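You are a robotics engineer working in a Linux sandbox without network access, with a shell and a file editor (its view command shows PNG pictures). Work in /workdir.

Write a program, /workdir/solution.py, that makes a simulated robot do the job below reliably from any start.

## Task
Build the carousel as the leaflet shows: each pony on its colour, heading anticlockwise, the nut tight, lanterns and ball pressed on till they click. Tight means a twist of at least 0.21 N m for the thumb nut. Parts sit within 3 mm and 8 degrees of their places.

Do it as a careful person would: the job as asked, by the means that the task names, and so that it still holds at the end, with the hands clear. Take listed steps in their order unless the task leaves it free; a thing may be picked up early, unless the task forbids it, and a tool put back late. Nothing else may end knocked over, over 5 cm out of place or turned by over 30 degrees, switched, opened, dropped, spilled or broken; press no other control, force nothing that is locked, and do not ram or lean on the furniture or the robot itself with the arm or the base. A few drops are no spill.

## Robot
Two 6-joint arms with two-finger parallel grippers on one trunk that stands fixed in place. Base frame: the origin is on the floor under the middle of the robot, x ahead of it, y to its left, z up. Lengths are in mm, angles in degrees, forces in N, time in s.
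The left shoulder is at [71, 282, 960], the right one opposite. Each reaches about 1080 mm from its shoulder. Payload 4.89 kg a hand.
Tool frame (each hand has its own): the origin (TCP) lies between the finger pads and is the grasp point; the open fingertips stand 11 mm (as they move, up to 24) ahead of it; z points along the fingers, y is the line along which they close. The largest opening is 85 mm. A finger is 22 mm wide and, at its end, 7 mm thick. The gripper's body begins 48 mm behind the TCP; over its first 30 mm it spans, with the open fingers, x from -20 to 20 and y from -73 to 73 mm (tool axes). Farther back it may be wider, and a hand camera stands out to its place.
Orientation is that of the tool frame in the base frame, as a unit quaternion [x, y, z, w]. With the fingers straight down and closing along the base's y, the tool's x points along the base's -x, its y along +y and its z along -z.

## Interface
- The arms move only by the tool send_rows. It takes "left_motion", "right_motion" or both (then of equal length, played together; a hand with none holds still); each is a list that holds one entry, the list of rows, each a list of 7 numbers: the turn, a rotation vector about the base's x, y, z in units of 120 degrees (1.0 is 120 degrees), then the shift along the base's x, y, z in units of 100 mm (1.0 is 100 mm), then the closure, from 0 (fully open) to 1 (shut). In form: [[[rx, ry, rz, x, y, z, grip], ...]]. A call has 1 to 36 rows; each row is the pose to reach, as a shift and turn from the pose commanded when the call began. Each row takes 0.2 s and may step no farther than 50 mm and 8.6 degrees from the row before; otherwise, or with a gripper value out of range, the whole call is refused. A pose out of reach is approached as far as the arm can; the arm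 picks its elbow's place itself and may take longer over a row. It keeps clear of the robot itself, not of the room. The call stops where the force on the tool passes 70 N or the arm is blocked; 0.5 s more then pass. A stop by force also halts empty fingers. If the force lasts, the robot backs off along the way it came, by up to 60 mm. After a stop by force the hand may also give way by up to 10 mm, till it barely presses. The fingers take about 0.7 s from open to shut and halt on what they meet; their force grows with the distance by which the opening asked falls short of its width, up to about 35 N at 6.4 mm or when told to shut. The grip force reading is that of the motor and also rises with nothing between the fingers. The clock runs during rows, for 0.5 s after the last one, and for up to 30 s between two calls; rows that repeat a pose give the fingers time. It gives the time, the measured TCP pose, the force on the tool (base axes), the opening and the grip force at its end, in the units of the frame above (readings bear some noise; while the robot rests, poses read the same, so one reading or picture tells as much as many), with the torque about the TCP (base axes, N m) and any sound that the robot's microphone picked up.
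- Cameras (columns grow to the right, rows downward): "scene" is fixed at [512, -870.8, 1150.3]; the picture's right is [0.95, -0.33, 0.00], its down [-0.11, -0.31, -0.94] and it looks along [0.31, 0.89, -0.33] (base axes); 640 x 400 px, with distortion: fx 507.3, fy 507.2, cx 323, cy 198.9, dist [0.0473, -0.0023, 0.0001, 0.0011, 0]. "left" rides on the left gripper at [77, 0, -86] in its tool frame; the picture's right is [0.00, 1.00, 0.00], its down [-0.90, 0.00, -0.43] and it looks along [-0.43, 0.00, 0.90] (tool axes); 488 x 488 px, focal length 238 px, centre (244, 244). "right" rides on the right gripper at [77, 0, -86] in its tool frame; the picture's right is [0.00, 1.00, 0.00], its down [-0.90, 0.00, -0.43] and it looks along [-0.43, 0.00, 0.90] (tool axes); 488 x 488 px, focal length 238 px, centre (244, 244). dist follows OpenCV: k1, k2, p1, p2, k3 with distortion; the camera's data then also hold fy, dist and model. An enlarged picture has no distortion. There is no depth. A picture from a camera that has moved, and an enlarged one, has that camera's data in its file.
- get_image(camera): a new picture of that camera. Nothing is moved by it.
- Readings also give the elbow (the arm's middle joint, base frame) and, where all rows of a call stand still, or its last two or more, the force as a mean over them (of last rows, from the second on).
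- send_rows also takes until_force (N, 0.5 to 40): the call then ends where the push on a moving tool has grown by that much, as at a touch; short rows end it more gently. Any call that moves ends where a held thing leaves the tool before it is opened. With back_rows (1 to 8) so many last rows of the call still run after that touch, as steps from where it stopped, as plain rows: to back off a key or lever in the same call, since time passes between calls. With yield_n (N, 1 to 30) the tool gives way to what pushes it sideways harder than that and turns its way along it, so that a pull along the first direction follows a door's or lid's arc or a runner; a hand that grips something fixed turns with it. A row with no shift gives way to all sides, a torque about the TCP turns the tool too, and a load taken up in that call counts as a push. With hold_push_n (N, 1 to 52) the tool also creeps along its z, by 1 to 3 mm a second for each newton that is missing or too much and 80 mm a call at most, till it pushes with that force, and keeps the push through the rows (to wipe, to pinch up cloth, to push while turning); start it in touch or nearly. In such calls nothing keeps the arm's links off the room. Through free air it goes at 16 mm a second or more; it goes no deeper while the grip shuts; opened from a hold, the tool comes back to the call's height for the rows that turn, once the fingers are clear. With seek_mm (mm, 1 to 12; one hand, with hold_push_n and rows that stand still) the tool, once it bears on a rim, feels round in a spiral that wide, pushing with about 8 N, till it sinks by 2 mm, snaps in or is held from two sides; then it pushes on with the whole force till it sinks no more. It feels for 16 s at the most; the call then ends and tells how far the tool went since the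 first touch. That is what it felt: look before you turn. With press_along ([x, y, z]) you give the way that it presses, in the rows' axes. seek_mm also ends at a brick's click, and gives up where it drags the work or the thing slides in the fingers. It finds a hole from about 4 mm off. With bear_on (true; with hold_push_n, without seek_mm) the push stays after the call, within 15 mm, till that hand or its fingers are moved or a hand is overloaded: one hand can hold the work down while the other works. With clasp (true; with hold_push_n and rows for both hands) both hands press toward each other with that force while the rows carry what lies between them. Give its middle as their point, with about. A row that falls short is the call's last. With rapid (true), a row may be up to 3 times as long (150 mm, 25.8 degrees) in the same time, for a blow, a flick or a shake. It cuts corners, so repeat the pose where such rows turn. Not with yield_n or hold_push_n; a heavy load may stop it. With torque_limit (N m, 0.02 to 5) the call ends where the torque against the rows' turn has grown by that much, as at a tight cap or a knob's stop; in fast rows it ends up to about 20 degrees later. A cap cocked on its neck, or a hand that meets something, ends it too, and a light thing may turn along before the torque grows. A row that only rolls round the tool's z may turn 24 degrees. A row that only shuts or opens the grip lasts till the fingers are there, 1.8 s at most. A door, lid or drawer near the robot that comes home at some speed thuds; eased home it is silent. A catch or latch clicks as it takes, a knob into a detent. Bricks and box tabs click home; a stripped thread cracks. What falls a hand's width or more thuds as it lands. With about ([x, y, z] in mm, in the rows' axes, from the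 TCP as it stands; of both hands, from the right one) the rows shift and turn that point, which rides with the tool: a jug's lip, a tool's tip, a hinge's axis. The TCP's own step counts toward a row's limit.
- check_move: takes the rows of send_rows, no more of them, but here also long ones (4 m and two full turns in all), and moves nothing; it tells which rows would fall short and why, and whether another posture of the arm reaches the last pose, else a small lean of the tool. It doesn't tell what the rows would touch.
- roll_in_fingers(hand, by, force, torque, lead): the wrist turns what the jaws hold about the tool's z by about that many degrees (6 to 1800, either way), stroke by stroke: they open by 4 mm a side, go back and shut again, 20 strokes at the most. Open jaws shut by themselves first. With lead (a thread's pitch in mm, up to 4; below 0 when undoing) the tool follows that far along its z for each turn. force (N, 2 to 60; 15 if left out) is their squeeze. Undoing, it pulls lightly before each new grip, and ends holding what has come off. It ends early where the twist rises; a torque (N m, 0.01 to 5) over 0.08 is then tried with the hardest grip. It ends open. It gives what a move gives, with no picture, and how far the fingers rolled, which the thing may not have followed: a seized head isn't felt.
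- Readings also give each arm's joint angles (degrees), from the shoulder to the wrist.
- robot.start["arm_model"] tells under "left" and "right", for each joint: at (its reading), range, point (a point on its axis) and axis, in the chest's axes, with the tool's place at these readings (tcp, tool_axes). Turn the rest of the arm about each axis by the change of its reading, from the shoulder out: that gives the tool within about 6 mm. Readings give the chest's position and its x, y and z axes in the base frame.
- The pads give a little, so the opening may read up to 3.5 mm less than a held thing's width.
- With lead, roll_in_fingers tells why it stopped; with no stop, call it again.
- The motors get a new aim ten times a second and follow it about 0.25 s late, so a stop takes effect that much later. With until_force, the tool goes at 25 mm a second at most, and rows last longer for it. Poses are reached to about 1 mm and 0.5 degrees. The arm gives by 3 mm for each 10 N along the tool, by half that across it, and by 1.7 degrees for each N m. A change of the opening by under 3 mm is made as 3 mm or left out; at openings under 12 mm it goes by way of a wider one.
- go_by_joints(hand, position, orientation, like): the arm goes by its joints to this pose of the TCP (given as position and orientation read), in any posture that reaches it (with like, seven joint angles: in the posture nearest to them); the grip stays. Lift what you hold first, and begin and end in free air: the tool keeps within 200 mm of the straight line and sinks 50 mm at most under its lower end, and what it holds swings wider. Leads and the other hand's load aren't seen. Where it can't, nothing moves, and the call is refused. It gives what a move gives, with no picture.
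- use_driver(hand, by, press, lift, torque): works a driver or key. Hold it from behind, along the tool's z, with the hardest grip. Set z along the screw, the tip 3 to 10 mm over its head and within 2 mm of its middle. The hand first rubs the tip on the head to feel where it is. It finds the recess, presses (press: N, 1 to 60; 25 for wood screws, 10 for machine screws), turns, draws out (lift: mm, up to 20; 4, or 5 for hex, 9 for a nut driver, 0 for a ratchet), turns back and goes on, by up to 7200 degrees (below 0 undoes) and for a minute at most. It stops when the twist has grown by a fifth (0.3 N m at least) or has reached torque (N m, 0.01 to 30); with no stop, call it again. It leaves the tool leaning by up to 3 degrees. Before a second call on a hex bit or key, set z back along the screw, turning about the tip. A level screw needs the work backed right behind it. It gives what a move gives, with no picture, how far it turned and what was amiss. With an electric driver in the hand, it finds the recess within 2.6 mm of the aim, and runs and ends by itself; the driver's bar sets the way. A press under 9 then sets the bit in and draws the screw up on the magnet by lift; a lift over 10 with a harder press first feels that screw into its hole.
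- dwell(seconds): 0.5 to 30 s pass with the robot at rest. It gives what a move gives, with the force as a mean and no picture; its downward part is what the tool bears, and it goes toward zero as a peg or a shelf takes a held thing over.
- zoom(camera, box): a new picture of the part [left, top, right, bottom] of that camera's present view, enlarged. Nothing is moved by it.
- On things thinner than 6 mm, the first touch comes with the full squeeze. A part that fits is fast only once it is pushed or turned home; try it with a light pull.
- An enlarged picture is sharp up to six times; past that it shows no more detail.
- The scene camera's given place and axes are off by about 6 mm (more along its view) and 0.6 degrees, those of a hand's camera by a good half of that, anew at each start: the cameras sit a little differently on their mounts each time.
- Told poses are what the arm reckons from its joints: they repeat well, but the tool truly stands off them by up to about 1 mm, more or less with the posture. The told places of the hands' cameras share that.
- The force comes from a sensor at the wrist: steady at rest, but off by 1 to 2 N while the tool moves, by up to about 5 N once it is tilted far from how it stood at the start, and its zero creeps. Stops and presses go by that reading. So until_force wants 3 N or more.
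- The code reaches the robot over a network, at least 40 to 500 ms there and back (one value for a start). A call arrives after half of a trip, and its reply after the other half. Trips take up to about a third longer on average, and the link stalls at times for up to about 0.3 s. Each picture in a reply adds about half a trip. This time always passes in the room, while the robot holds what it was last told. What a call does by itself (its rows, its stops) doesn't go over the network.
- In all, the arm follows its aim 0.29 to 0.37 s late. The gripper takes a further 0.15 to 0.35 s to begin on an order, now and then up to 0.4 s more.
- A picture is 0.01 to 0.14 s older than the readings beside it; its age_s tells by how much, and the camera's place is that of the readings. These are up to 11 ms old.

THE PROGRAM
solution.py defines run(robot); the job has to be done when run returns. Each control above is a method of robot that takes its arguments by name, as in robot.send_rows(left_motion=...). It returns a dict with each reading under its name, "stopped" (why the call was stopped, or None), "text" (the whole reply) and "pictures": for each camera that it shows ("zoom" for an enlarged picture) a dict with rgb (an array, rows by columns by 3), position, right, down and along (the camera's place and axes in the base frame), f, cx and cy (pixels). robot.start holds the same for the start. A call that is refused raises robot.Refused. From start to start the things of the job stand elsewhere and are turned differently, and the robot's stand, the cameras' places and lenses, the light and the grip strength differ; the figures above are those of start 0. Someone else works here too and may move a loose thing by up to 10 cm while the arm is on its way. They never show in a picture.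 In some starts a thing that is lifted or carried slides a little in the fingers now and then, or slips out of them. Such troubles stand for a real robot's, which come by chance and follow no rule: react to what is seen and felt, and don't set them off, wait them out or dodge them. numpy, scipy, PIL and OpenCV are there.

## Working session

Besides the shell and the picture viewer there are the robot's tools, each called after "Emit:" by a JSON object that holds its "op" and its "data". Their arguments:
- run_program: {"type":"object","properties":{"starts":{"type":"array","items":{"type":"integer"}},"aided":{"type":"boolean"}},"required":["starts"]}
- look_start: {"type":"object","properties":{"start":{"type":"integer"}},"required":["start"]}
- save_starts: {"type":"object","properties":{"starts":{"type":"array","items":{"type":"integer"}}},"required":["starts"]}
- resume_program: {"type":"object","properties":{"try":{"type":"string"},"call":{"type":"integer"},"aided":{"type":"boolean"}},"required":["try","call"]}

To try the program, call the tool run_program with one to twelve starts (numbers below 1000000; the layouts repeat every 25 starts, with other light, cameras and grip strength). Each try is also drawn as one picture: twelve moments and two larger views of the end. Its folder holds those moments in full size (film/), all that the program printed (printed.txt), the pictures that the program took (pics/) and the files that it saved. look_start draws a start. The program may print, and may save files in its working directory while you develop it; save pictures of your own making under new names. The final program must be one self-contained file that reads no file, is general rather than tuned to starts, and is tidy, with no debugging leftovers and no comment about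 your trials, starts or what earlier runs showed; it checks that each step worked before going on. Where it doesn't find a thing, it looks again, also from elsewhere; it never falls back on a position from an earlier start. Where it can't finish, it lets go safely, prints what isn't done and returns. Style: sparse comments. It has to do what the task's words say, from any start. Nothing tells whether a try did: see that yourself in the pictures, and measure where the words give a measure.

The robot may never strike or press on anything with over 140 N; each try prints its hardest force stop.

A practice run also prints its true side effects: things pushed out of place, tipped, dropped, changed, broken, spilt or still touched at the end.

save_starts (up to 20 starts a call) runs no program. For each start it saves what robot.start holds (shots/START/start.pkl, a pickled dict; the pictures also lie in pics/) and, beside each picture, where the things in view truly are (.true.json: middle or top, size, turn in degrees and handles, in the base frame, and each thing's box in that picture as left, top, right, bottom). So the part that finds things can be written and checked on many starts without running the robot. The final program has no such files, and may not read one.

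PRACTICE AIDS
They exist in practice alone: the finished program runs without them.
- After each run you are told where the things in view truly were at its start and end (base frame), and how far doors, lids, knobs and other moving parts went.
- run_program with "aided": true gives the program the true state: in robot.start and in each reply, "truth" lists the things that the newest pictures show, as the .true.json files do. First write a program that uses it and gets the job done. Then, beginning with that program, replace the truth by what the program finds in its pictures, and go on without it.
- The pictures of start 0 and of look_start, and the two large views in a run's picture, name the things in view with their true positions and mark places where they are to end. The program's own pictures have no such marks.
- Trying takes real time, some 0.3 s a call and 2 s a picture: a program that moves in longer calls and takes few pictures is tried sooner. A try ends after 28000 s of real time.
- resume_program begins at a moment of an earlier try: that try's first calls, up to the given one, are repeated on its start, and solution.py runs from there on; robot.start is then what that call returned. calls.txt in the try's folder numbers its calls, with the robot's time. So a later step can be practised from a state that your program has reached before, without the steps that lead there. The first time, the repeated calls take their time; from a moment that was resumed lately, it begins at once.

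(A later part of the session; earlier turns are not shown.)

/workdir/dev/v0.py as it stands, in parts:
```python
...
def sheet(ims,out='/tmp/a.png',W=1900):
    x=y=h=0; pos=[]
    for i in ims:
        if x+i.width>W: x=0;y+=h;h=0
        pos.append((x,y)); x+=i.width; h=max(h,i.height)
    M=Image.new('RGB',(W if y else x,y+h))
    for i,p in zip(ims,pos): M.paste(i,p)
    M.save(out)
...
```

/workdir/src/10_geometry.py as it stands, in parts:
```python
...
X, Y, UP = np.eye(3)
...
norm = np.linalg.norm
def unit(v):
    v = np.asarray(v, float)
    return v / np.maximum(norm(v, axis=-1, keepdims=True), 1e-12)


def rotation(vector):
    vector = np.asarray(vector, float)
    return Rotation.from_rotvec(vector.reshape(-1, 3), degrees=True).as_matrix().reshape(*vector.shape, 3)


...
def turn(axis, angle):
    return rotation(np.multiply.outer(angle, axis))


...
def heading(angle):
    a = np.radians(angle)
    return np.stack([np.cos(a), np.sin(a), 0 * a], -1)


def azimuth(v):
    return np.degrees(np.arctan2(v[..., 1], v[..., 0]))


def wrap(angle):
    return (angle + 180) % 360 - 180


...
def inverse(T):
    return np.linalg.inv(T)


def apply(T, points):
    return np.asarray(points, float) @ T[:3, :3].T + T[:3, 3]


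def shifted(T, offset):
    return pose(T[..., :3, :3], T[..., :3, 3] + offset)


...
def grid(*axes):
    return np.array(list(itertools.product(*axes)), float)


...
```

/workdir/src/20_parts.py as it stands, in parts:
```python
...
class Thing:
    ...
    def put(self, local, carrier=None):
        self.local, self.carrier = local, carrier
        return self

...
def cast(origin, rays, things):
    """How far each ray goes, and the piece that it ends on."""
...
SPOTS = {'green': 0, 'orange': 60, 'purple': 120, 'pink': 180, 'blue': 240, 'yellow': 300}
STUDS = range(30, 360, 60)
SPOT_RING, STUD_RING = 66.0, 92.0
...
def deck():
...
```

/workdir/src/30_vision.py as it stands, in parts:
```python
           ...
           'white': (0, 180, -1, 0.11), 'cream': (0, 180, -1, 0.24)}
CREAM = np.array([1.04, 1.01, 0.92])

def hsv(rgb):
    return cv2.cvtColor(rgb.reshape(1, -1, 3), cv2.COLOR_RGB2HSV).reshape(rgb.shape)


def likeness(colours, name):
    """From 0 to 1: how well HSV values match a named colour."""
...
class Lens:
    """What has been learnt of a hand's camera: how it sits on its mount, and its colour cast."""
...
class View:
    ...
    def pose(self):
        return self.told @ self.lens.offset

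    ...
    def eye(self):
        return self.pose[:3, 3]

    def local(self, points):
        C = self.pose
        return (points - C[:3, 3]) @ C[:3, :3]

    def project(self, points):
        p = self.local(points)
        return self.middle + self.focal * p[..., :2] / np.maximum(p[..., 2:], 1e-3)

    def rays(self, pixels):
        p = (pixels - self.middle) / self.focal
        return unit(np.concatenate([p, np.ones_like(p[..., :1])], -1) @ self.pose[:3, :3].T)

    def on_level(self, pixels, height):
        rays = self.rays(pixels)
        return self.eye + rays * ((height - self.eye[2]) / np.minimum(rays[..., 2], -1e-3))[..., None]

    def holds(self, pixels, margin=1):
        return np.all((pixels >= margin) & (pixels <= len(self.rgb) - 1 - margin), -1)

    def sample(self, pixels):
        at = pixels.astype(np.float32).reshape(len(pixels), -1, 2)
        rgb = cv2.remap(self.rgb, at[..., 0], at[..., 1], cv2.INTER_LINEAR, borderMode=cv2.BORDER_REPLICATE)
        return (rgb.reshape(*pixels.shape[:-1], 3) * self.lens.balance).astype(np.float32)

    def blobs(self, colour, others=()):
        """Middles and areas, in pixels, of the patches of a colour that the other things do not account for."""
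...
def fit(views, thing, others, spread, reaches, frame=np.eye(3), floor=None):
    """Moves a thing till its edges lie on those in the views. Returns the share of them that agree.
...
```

View /tmp/a.png

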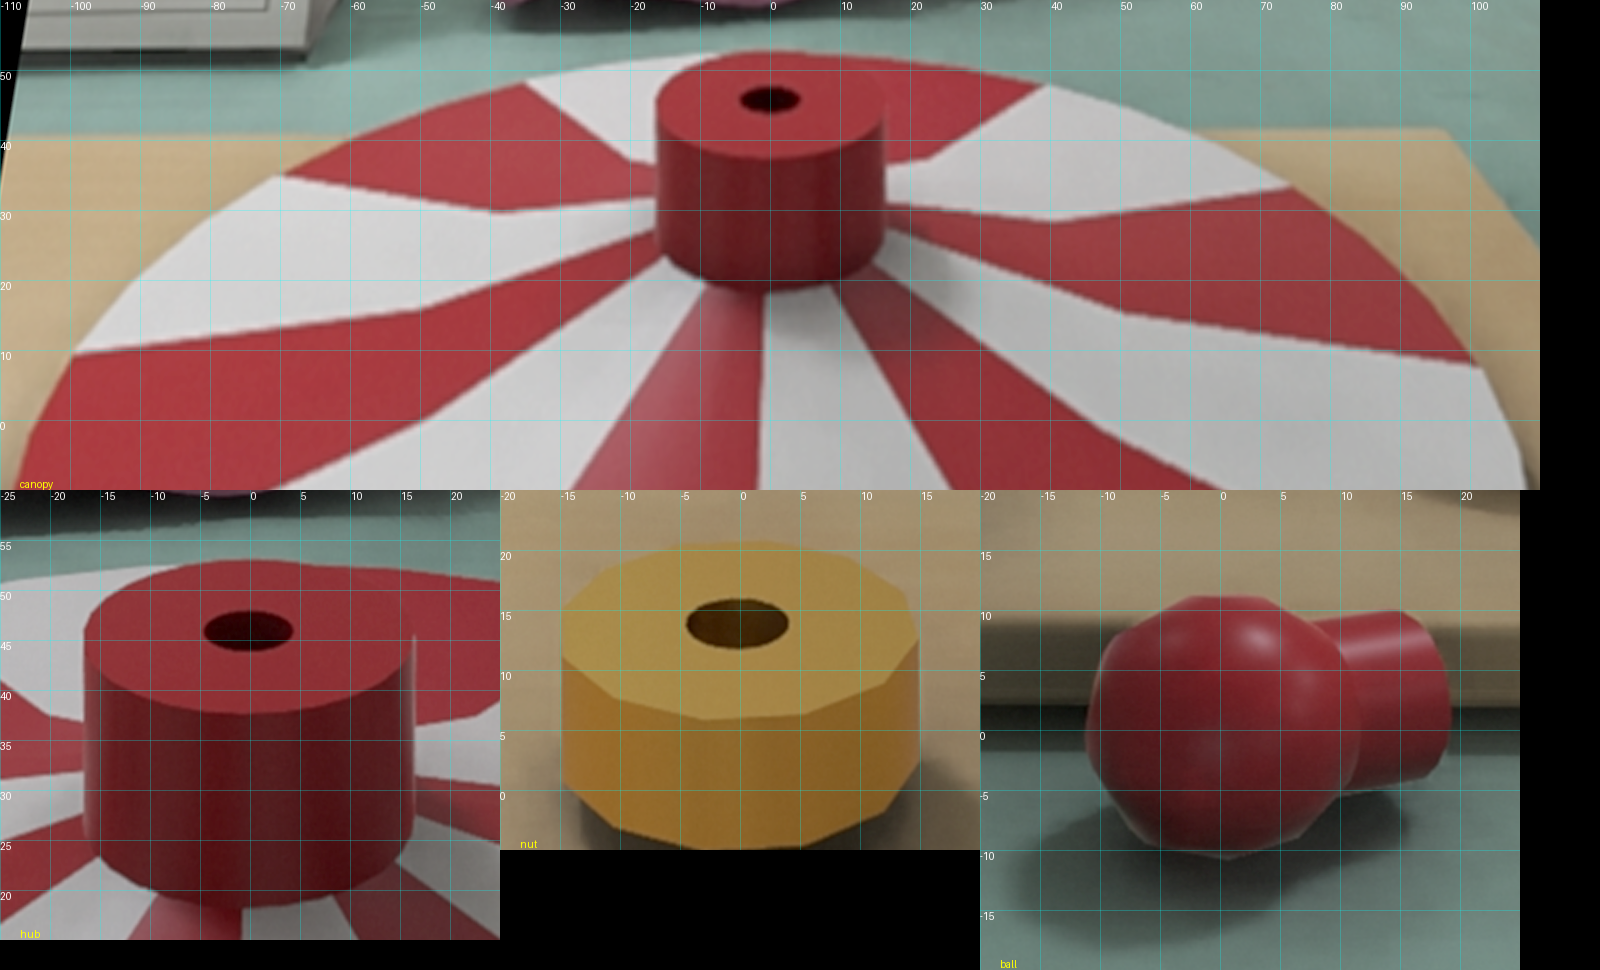

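```bash
cd /workdir && rm -f /tmp/a.png && cat >> src/30_vision.py <<'E'


def spot_deck(view, deck):
    """Finds the bare deck by its ring of coloured spots. Returns how well the best place fits."""
    marks = {colour: SPOT_RING * heading(angle) for colour, angle in SPOTS.items()}
    probes = np.array([mark + 13 * heading(np.arange(0, 360, 45.0)) for mark in marks.values()])
    between = np.vstack([radius * heading(np.array(STUDS, float)) for radius in (35, SPOT_RING)])
    found = {}
    for colour in SPOTS:
        middles, areas = view.blobs(colour)
        found[colour] = view.on_level(middles[np.argsort(-areas)[:8]], view.eye[2] - 1) - view.eye
    best = 0
    for one, two in itertools.combinations(SPOTS, 2):
        for a, b in itertools.product(found[one], found[two]):
            drop = norm(marks[two] - marks[one]) / max(norm(b - a), 1e-6)
            if 100 < drop < 700:
                R = turn(UP, azimuth(b - a) - azimuth(marks[two] - marks[one]))
                T = pose(R, view.eye + drop * a - R @ marks[one])
                colours = hsv(view.sample(view.project(apply(T, probes))))
                score = np.mean([likeness(row, colour).mean() for row, colour in zip(colours, SPOTS)])
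                score *= np.mean(hsv(view.sample(view.project(apply(T, between))))[:, 1] < 0.35)
                if score > best:
                    best = score
                    deck.put(T)
    return best


def balance_colours(views, deck):
    """Takes out a camera's colour cast, by the deck's cream top."""
    lens = views[0].lens
    between = apply(deck.pose, np.vstack([radius * heading(np.array(STUDS, float)) for radius in (35, 50, 65, 78)]))
    rgb = np.vstack([view.sample(view.project(between)) for view in views])
    lens.balance = lens.balance * CREAM / np.median(rgb / rgb.mean(1, keepdims=True), 0)


def calibrate(views, deck, marks, level=None):
    """Finds how a camera sits on its mount from where it saw the deck's marks in several views.

    Returns the deck's pose and the largest miss in mm.
    """
    lens, guess = views[0].lens, deck.pose

    def misses(v):
        lens.offset = pose(rotation(v[3:6]), v[:3])
        T = pose(turn(UP, v[9]) @ guess[:3, :3], guess[:3, 3] + v[6:9])
        return T, np.array([view.local(apply(T, SPOT_RING * heading(np.array([*SPOTS.values()], float)))) - seen
                            for view, seen in zip(views, marks)])

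    def cost(v):
        T, miss = misses(v)
        height = 0 if level is None else (T[2, 3] - level) / 0.05
        return np.r_[(miss / [1, 1, 2.5]).ravel(), v[:3] / 4, v[3:6] / 0.4, height]

    T, miss = misses(least_squares(cost, np.zeros(10)).x)
    return T, abs(miss[..., :2]).max()
E
cat > /tmp/t.py <<'E'
exec(open('/workdir/dev/v0.py').read())
out={}
M=SPOT_RING*heading(np.array([*SPOTS.values()],float))
for f in sorted(glob.glob('runs/01[01]_*/data.pkl')):
    D=pickle.load(open(f,'rb')); L={'left':Lens(),'right':Lens()}; dk=deck()
    tr=[t for t in D['truth'] if 'deck' in t['name']][0]
    s=f[-12:-9]+' '+str(tr['centre'][:2])
    for h in L:
        v=[View(x[1],L[h],x[2]) for x in D['over'] if x[0]==h][0]
        t=time.time(); sc=spot_deck(v,dk); e0=dk.pose[:3,3].copy()
        balance_colours([v],dk)
        q=fit([v],dk,[],[10,10,20,.1,.1,5],[8,4,2]); e1=dk.pose[:3,3].copy(); T0=dk.pose
        vs=[View(x[1],L[h],x[2]) for x in D['deck'] if x[0]==h]; marks=[];qs=[]
        for v in vs:
            spot_deck(v,dk); qs.append(fit([v],dk,[],[5,5,10,.5,.5,3],[4,2,1])); marks.append(v.local(apply(dk.pose,M)))
        raw=1/L[h].balance*CREAM
        balance_colours(vs[-1:],dk)
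        dk.put(T0.copy()); dk.put(pose(turn(UP,azimuth(T0[:3,0])),T0[:3,3]))
        T,e=calibrate(vs,dk,marks); T2,e2=calibrate(vs,dk,marks,777)
        print(s,h[0],'%.2f %.2f'%(sc,q),e1.round(0),np.array(qs),T[:3,3].round(1),round(e,2),T2[:2,3].round(1),round(e2,2),'cream',1/L[h].balance*CREAM,round(time.time()-t,1))
        out[f,h]=(L[h].offset,L[h].balance,T2)
pickle.dump(out,open('dev/cal.pkl','wb'))
E
python3 /tmp/t.py
```

```text
100 [860.0, -10.0] l 0.66 0.47 [862. -12. 773.] [0.73 0.6  0.72 0.7 ] [859.  -10.7 776.6] 0.28 [858.9 -10.6] 0.36 cream [1.07 1.04 0.92] 0.5
100 [860.0, -10.0] r 0.34 0.32 [862.  -4. 766.] [0.46 0.52 0.66 0.61] [859.3 -10.9 775.8] 0.27 [859.  -11.2] 0.38 cream [1.11 1.02 0.9 ] 0.5
104 [860.0, -10.0] l 0.52 0.41 [861. -14. 771.] [0.7  0.5  0.7  0.66] [859.2 -10.5 776.9] 0.2 [859.2 -10.5] 0.2 cream [1.06 1.03 0.94] 0.5
104 [860.0, -10.0] r 0.54 0.45 [863. -10. 769.] [0.45 0.55 0.69 0.67] [860.2  -9.9 776.6] 0.26 [860.1 -10. ] 0.35 cream [1.06 1.02 0.94] 0.5
106 [810.0, -60.0] l 0.73 0.48 [814. -67. 771.] [0.73 0.6  0.71 0.66] [810.8 -60.8 777.6] 0.23 [811.  -60.9] 0.25 cream [1.04 1.03 0.96] 0.5
106 [810.0, -60.0] r 0.35 0.34 [810. -58. 766.] [0.44 0.52 0.66 0.62] [809.3 -60.8 776.4] 0.21 [809.1 -60.9] 0.26 cream [1.02 1.03 0.97] 0.5
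109 [766.0, -25.0] l 0.71 0.53 [770. -27. 774.] [0.72 0.74 0.76 0.73] [766.  -26.  777.1] 0.33 [766.  -26.1] 0.36 cream [1.08 1.03 0.92] 0.6
109 [766.0, -25.0] r 0.81 0.56 [769. -23. 775.] [0.74 0.48 0.75 0.71] [766.4 -25.6 776.3] 0.27 [766.3 -25.8] 0.33 cream [1.04 1.03 0.96] 0.5
105 [810.0, -60.0] l 0.56 0.37 [811. -71. 776.] [0.68 0.53 0.65 0.59] [809.1 -60.9 777.2] 0.35 [809.1 -61. ] 0.33 cream [1.06 1.02 0.95] 0.5
105 [810.0, -60.0] r 0.55 0.43 [811. -63. 778.] [0.48 0.54 0.7  0.64] [810.2 -60.5 777. ] 0.26 [810.2 -60.5] 0.26 cream [1.03 1.04 0.96] 0.6
107 [818.0, 137.0] l 0.54 0.35 [827. 142. 766.] [0.67 0.47 0.66 0.62] [818.9 137.6 776.5] 0.3 [818.7 137.7] 0.23 cream [1.04 1.03 0.96] 0.5
107 [818.0, 137.0] r 0.67 0.50 [822. 143. 771.] [0.54 0.62 0.69 0.67] [817.7 136.4 776.9] 0.34 [817.7 136.4] 0.34 cream [1.02 1.03 0.98] 0.5
110 [810.0, 40.0] l 0.77 0.49 [815.  42. 765.] [0.72 0.54 0.71 0.68] [810.   39.9 775.9] 0.36 [809.7  40.1] 0.3 cream [1.04 1.02 0.97] 0.5
110 [810.0, 40.0] r 0.60 0.45 [811.  47. 774.] [0.47 0.56 0.67 0.64] [809.4  39.3 776.2] 0.31 [809.2  39.1] 0.47 cream [1.04 1.03 0.96] 0.5
113 [810.0, -60.0] l 0.65 0.47 [820. -67. 772.] [0.73 0.61 0.69 0.66] [809.3 -59.8 777.2] 0.28 [809.3 -59.9] 0.31 cream [1.11 1.02 0.9 ] 0.5
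113 [810.0, -60.0] r 0.68 0.46 [806. -54. 778.] [0.52 0.57 0.73 0.68] [810.4 -60.6 777.6] 0.31 [810.5 -60.5] 0.23 cream [1.07 1.03 0.93] 0.5
116 [810.0, -60.0] l 0.60 0.42 [816. -62. 770.] [0.7  0.55 0.67 0.63] [809.8 -59.8 777. ] 0.25 [809.8 -59.8] 0.25 cream [1.08 1.02 0.93] 0.5
116 [810.0, -60.0] r 0.54 0.40 [810. -60. 773.] [0.45 0.52 0.68 0.63] [810.  -60.6 777.8] 0.27 [810.2 -60.5] 0.26 cream [1.1  1.03 0.9 ] 0.5
119 [875.0, -14.0] l 0.62 0.46 [886. -18. 768.] [0.72 0.53 0.7  0.67] [874.8 -14.  776.5] 0.34 [874.7 -13.9] 0.37 cream [1.07 1.03 0.93] 0.5
119 [875.0, -14.0] r 0.39 0.35 [893. -12. 755.] [0.43 0.52 0.65 0.6 ] [873.7 -12.9 775.6] 0.67 [873.3 -13.1] 0.39 cream [1.08 1.03 0.92] 0.5
122 [860.0, -10.0] l 0.65 0.50 [868. -13. 777.] [0.73 0.58 0.71 0.68] [860.1 -10.8 777.2] 0.28 [860.1 -10.8] 0.28 cream [1.08 1.02 0.92] 0.5
122 [860.0, -10.0] r 0.38 0.34 [864.  -6. 774.] [0.43 0.52 0.64 0.61] [859.8 -10.2 777.1] 0.35 [859.8 -10.2] 0.36 cream [1.04 1.03 0.96] 0.5
124 [810.0, -10.0] l 0.73 0.50 [811. -12. 771.] [0.75 0.5  0.74 0.68] [743.  -21.9 777.1] 0.32 [743.  -21.9] 0.33 cream [1.06 1.06 0.91] 0.4
124 [810.0, -10.0] r 0.52 0.37 [813.  -6. 774.] [0.39 0.58 0.63 0.61] [743.3 -22.2 777.1] 0.35 [743.4 -22.1] 0.33 cream [1.08 1.03 0.92] 0.4
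```

```bash
cd /workdir && sed -i 's/CREAM = np.array(\[1.04, 1.01, 0.92\])/CREAM = np.array([1.05, 1.02, 0.93])/' src/30_vision.py && cat >> dev/v0.py <<'E'
def loadstart(n):
    f=glob.glob('/workdir/runs/01[01]_start%d/data.pkl'%n)[0]; D=pickle.load(open(f,'rb')); C=pickle.load(open('/workdir/dev/cal.pkl','rb')); L={}
    for h in ('left','right'):
        L[h]=Lens(); L[h].offset,L[h].balance,T=C[f[9:],h]
    tr=[t for t in D['truth'] if 'deck' in t['name']][0]
    V={k:[View(x[1],L[x[0]],x[2]) for x in D[k]] for k in ('over','deck','wide')}
    return V,T,D['truth'],pose(turn(UP,tr['yaw']+90.),[*tr['centre'][:2],751])
STARTS=[100,104,106,109,105,107,110,113,116,119,122,124]
E
cat > /tmp/t.py <<'E'
exec(open('/workdir/dev/v0.py').read())
VV=[]
for n in STARTS[:-1]:
    V,T,tr,B=loadstart(n); B=shifted(T,[0,0,-26])
    VV+=[(v,B) for v in V['over']+V['wide']]
# carve cloths
for col,test,box in [('blue',lambda c:(abs(wrap(c[:,0]-203))<18)&(c[:,1]>.45)|(c[:,2]<.1),([100,220,-10],[420,560,130])),('pink',lambda c:(abs(wrap(c[:,0]-328))<20)&(c[:,1]>.25)|(c[:,2]<.1),([100,-560,-10],[450,-150,130]))]:
    P=grid(*[np.arange(a,b,6.) for a,b in zip(*box)]); yes=np.zeros(len(P));no=yes.copy()
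    for v,B in VV:
        W=apply(B,P); u=v.project(W); ok=v.holds(u)&(v.local(W)[:,2]>50)
        c=hsv(np.concatenate([v.sample(x[None])[0] for x in np.array_split(u,8)])); ok&=c[:,2]>.1
        t=test(c); yes+=ok&t; no+=ok&~t
    k=(yes>8)&(no<0.2*yes); Q=P[k]
    for z in range(-10,130,18):
        q=Q[Q[:,2]==z]
        if len(q)>3: print(col,z,cv2.approxPolyDP(cv2.convexHull(q[:,:2].astype(np.float32)),7,True)[:,0].astype(int).tolist())
ims=[]
V,T,tr,B=loadstart(105); B=shifted(T,[0,0,-26])
for v in (V['wide'][2],V['wide'][5],V['over'][0]):
    us=np.arange(420,-260,-1.5); vs=np.arange(620,-620,-1.5)
    P=apply(B,np.dstack([*np.meshgrid(us,vs,indexing='ij'),np.full((len(us),len(vs)),-11.)]))
    u=v.project(P); im=Image.fromarray(((np.clip(v.sample(u),0,1)*v.holds(u)[...,None])**.8*255).astype(np.uint8)); d=ImageDraw.Draw(im,'RGBA')
    for a in range(-200,401,100): d.line([(0,(420-a)/1.5),(900,(420-a)/1.5)],fill=(0,255,255,110)); d.text((0,(420-a)/1.5),str(a))
    for a in range(-600,601,100): d.line([((620-a)/1.5,0),((620-a)/1.5,900)],fill=(0,255,255,110)); d.text(((620-a)/1.5,0),str(a))
    ims.append(im)
ims.append(Image.fromarray((V['over'][0].rgb*255).astype(np.uint8)))
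sheet(ims,W=1700)
E
python3 /tmp/t.py
```

```text
blue -10 [[418, 418], [394, 442], [250, 472], [208, 472], [184, 436], [208, 358], [250, 298], [322, 286], [358, 292], [388, 322]]
blue 8 [[400, 412], [394, 436], [244, 460], [190, 454], [166, 424], [172, 394], [244, 286], [298, 280], [334, 286], [370, 322]]
blue 26 [[388, 418], [370, 436], [244, 442], [166, 424], [160, 388], [232, 286], [292, 280], [340, 322]]
blue 44 [[358, 424], [340, 436], [286, 436], [148, 388], [208, 298], [268, 286], [298, 310], [358, 394]]
blue 62 [[334, 418], [316, 436], [274, 436], [136, 370], [178, 322], [232, 292], [268, 310], [316, 358]]
blue 80 [[310, 412], [292, 430], [256, 430], [148, 346], [172, 316], [220, 304], [292, 358]]
blue 98 [[268, 400], [226, 400], [148, 340], [154, 322], [184, 310], [268, 370]]
blue 116 [[220, 370], [166, 352], [142, 328], [160, 316]]
pink -10 [[376, -434], [400, -362], [394, -326], [220, -254], [214, -290], [280, -452], [352, -452]]
pink 8 [[346, -434], [376, -356], [370, -308], [202, -248], [196, -290], [256, -440], [328, -446]]
pink 26 [[310, -440], [364, -314], [184, -254], [184, -284], [244, -422]]
pink 44 [[298, -404], [334, -308], [172, -266], [196, -338], [226, -380], [268, -404]]
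pink 62 [[286, -314], [178, -290], [166, -308], [196, -350], [268, -380]]
pink 80 [[244, -326], [154, -308], [208, -344], [232, -344]]
```

View /tmp/a.png

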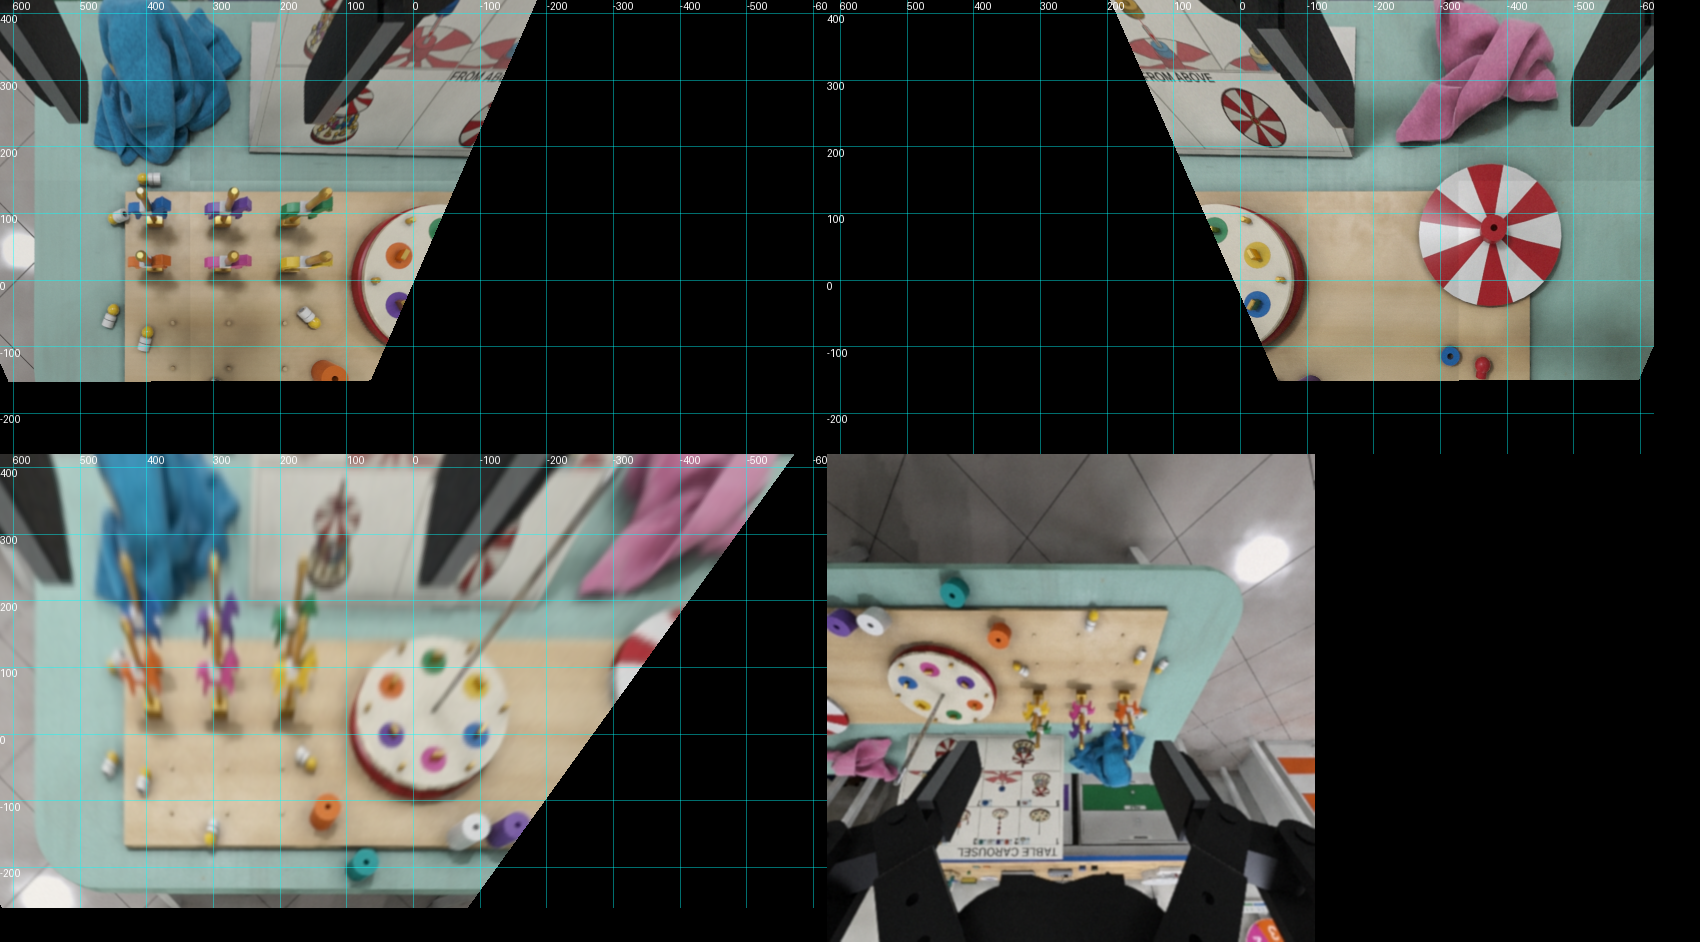

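```bash
cd /workdir && python3 - <<'E'
from PIL import Image
ims=[Image.open(f'shots/{s}/pics/000_scene.png').crop((200,60,640,380)).resize((880,640),Image.BICUBIC) for s in (9,7)]
M=Image.new('RGB',(1760,640)); M.paste(ims[0],(0,0)); M.paste(ims[1],(880,0)); M.save('/tmp/b.png')
E
```

```text
(no output)
```

View /tmp/b.png

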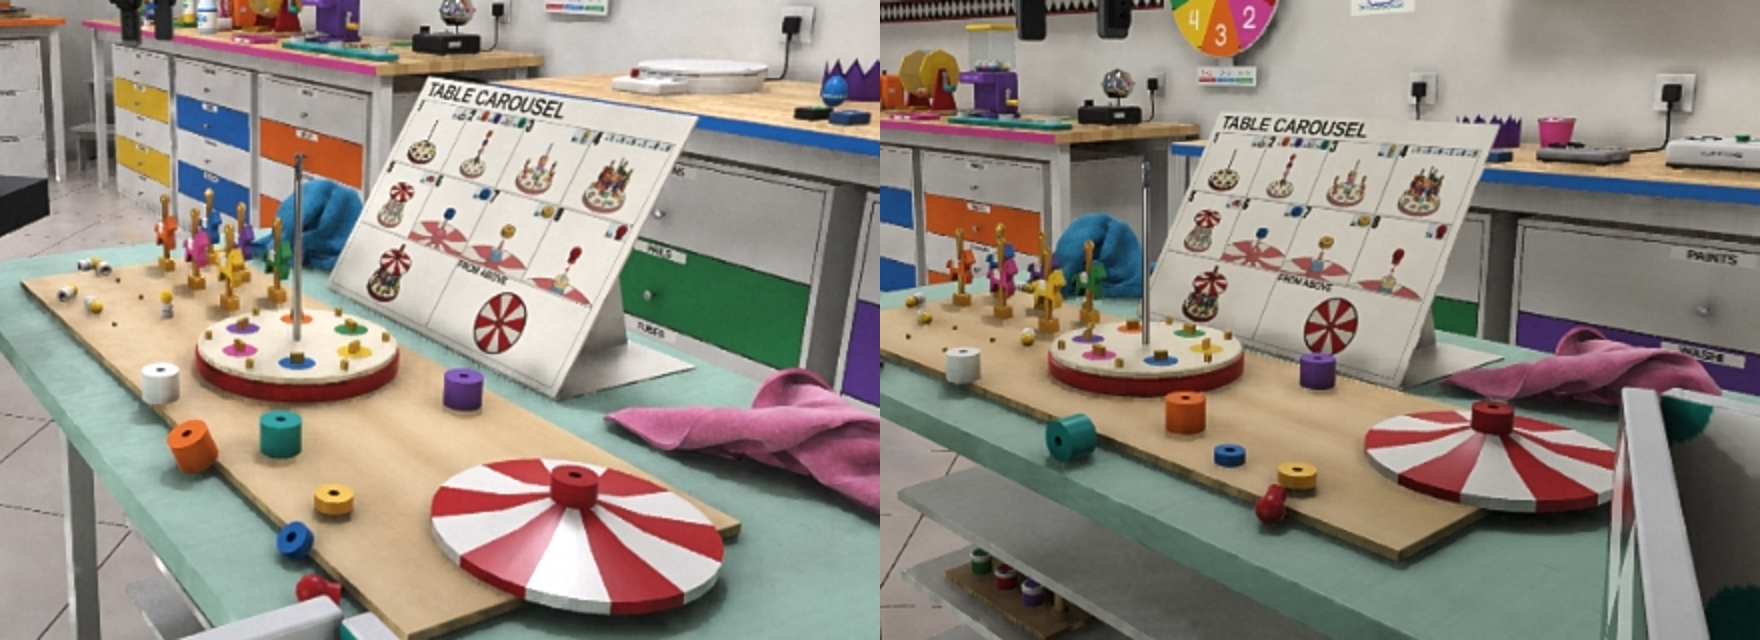

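```bash
cd /workdir && rm -f /tmp/a.png; cat > /tmp/t.py <<'E'
exec(open('/workdir/dev/v0.py').read())
V,T,tr,B=loadstart(107); B=shifted(T,[0,0,-26])
def im(v,s): return Image.fromarray((np.clip(v.rgb*v.lens.balance,0,1)**.7*255).astype(np.uint8)).resize((s,s))
ims=[im(V['wide'][4],640),im(V['wide'][5],640),im(V['over'][1],640),Image.open('shots/7/pics/000_right.png').resize((640,640)),Image.open('shots/7/pics/000_scene.png'),Image.open('shots/7/pics/000_left.png').resize((640,640))]
for v in (V['wide'][4],V['wide'][5],V['over'][1]): print(apply(inverse(B),v.eye))
sheet(ims,W=1920)
E
python3 /tmp/t.py
```

```text
[-176.   -420.08  350.24]
[ -24.77 -331.69  349.94]
[-366.04 -335.6   386.98]
```

View /tmp/a.png

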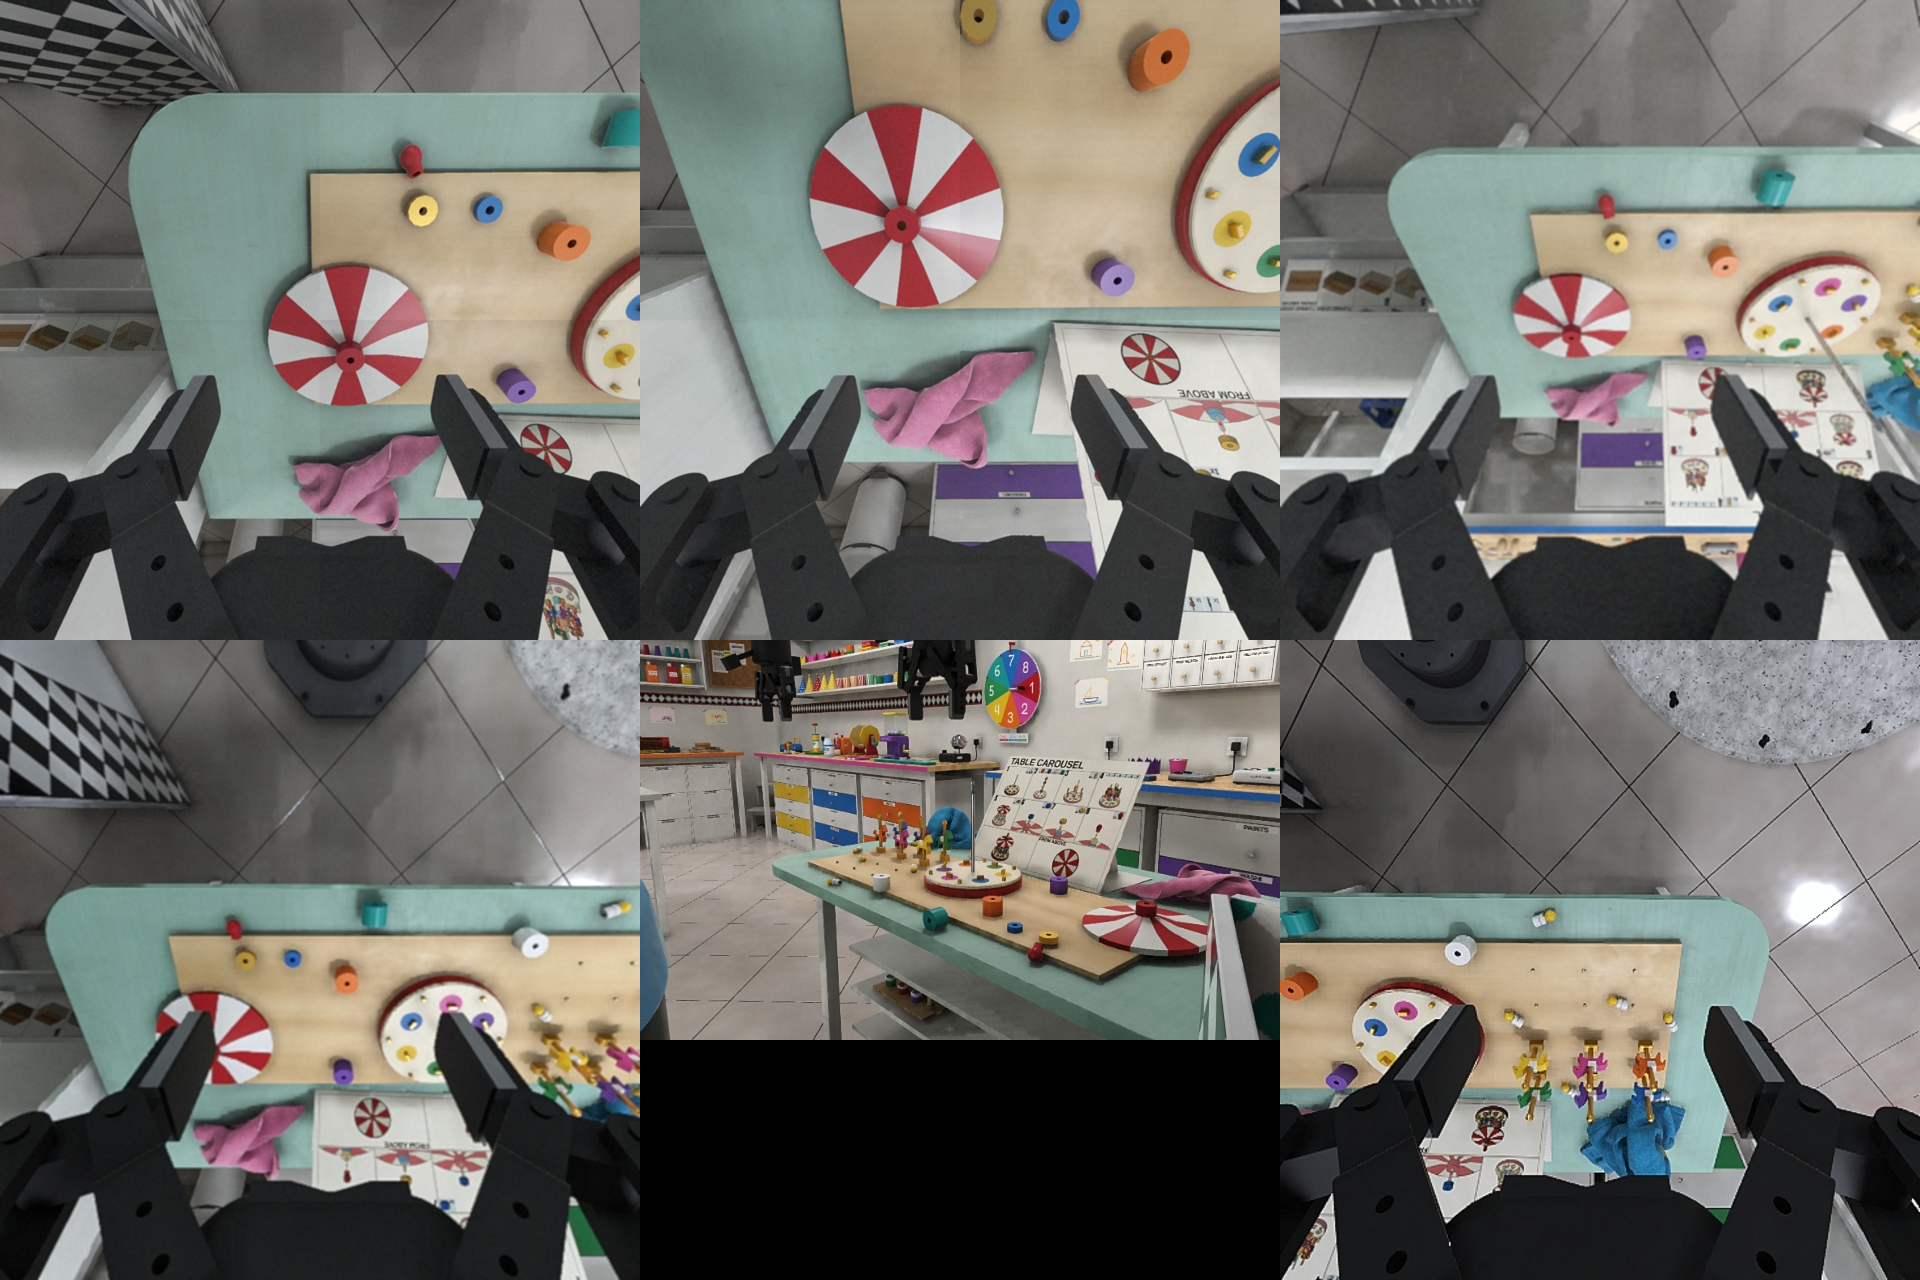

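```bash
cd /workdir && rm -f /tmp/a.png; cat > /tmp/t.py <<'E'
exec(open('/workdir/dev/v0.py').read())
import json
def ray(s,uv):
    c=json.load(open(f'shots/{s}/pics/000_scene.json'))
    tr=[t for t in json.load(open(f'shots/{s}/pics/000_scene.true.json'))['things'] if 'deck' in t['name']][0]
    B=inverse(pose(turn(UP,tr['yaw']+90.),[*tr['centre'][:2],751]))
    K=np.array([[c['f'],0,c['cx']],[0,c.get('fy',c['f']),c['cy']],[0,0,1]])
    p=cv2.undistortPoints(np.array([[uv]],float),K,np.array(c['dist']))[0,0]
    d=unit(p[0]*np.array(c['right'])+p[1]*np.array(c['down'])+np.array(c['along']))
    return apply(B,c['position']),B[:3,:3]@d
def tri(obs):
    A=np.zeros((3,3));b=np.zeros(3)
    for s,uv in obs:
        o,d=ray(s,uv); M=np.eye(3)-np.outer(d,d); A+=M;b+=M@o
    return np.linalg.solve(A,b)
print('cam',ray(9,(0,0))[0],ray(7,(0,0))[0],ray(3,(0,0))[0])
print('TL',tri([(9,(414,99)),(7,(369,116))]),'TR',tri([(9,(549,118)),(7,(509,122))]),'BR',tri([(9,(477,258)),(7,(460,254))]))
print('rack',tri([(9,(366,360)),(7,(572,255))]),'cloth top',tri([(9,(358,150)),(7,(308,167))]),'pink top',tri([(9,(593,244)),(7,(554,224))]))
ims=[Image.open(f'shots/{s}/pics/000_scene.png') for s in (9,3,1)]
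sheet(ims,W=1920)
E
python3 /tmp/t.py
```

```text
cam [-524.71 -888.72  398.8 ] [-752.6 -808.2  329.2] [-518.8  786.5  526.5]
TL [201.43  73.06 269.66] TR [ 199.26 -288.7   271.69] BR [ 113.   -250.69   23.67]
rack [-375.22 -656.79  214.92] cloth top [176.92 268.3  124.95] pink top [ 217.04 -383.66   85.22]
```

View /tmp/a.png

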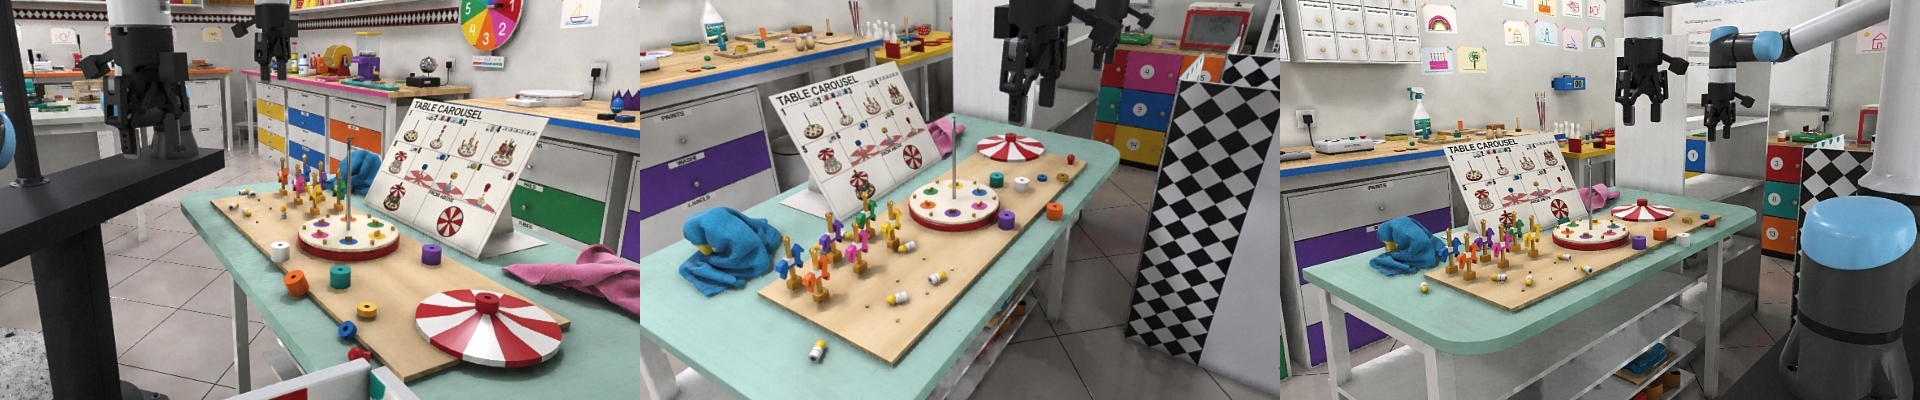

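```bash
cd /workdir && sed -i '/^print(.TL/,$d' /tmp/t.py && cat >> /tmp/t.py <<'E'
print('TL',tri([(9,(414,99)),(7,(369,116)),(3,(128,97)),(1,(168,147))]),'TR',tri([(9,(549,118)),(7,(509,122)),(3,(257,61)),(1,(273,132))]))
print('screen',tri([(9,(366,360)),(7,(572,255)),(3,(539,84)),(1,(523,150))]),'cloth top',tri([(9,(358,150)),(7,(308,167)),(3,(80,205)),(1,(115,215))]),'pink top',tri([(9,(593,244)),(7,(554,224)),(1,(325,186))]))
for s,uv in [(3,(490,335)),(3,(555,378)),(3,(625,385)),(1,(470,345)),(1,(410,345))]:
    o,d=ray(s,uv); print('floor',s,o+d*(-751-o[2])/d[2])
for s,uv in [(7,(572,255)),(7,(640,262)),(7,(605,395)),(9,(366,360)),(9,(260,395)),(9,(420,395))]:
    o,d=ray(s,uv); print('top',s,o+d*(240-o[2])/d[2])
V,T,tr,B=loadstart(107); B=shifted(T,[0,0,-26])
def tri2(obs):
    A=np.zeros((3,3));b=np.zeros(3)
    for v,uv in obs:
        d=v.rays(np.array(uv,float)*len(v.rgb)/640); M=np.eye(3)-np.outer(d,d); A+=M;b+=M@v.eye
    return apply(inverse(B),np.linalg.solve(A,b))
print('shelf corner',tri2([(V['wide'][4],(172,358)),(V['wide'][5],(68,277)),(V['over'][1],(160,362))]))
for v,uv in [(V['wide'][4],(130,185)),(V['wide'][4],(208,517)),(V['wide'][4],(400,93))]: print(apply(inverse(B),v.on_level(np.array(uv)*976/640,740)))
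E
python3 /tmp/t.py
```

```text
cam [-524.71 -888.72  398.8 ] [-752.6 -808.2  329.2] [-518.8  786.5  526.5]
TL [320.18 204.42 256.14] TR [ 323.37 -203.71  259.74]
screen [-337.65 -631.32  200.21] cloth top [268.13 391.09 103.96] pink top [ 253.62 -363.12   71.47]
floor 3 [-349.86 -658.03 -751.  ]
floor 3 [-581.28 -575.01 -751.  ]
floor 3 [-774.19 -668.61 -751.  ]
floor 1 [    3.3  -1096.36  -751.  ]
floor 1 [ 210.49 -918.82 -751.  ]
top 7 [-456.05 -688.71  240.  ]
top 7 [-441.86 -717.71  240.  ]
top 7 [-591.   -755.88  240.  ]
top 9 [-396.13 -689.81  240.  ]
top 9 [-454.02 -690.49  240.  ]
top 9 [-388.6  -724.41  240.  ]
shelf corner [  55.2  -601.14   45.29]
[-162.42 -621.96  -11.  ]
[ 402.35 -630.45  -11.  ]
[-241.16 -342.94  -11.  ]
```

```bash
cd /workdir && rm -f /tmp/a.png; cat > /tmp/t.py <<'E'
exec(open('/workdir/dev/v0.py').read())
ims=[]
for n in STARTS:
    V,T,tr,B=loadstart(n); B=shifted(T,[0,0,-26]) if n!=124 else B
    us=np.arange(340,80,-1.8); vs=np.arange(560,-560,-1.8)
    P=apply(B,np.dstack([*np.meshgrid(us,vs,indexing='ij'),np.full((len(us),len(vs)),-11.)]))
    out=np.zeros(P.shape,np.float32); best=np.full(P.shape[:2],1e9)
    for v in V['wide']:
        u=v.project(P); r=unit(P-v.eye).reshape(-1,3); d,_=cast(v.eye,r,[v.hand]); ok=v.holds(u)&np.isinf(d).reshape(P.shape[:2])
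        far=np.where(ok,norm(P-v.eye,axis=2),2e9); k=far<best; out[k]=v.sample(u)[k]; best=np.minimum(far,best)
    im=Image.fromarray((np.clip(out,0,1)**.8*255).astype(np.uint8)); d=ImageDraw.Draw(im,'RGBA')
    for a in (150,200,250): d.line([(0,(340-a)/1.8),(900,(340-a)/1.8)],fill=(0,255,255,110)); d.text((0,(340-a)/1.8),str(a))
    for a in range(-400,401,200): d.line([((560-a)/1.8,0),((560-a)/1.8,900)],fill=(0,255,255,110)); d.text(((560-a)/1.8,0),str(a))
    d.text((590,0),str(n)); ims.append(im)
sheet(ims,W=1900)
E
python3 /tmp/t.py
```

```text
(no output)
```

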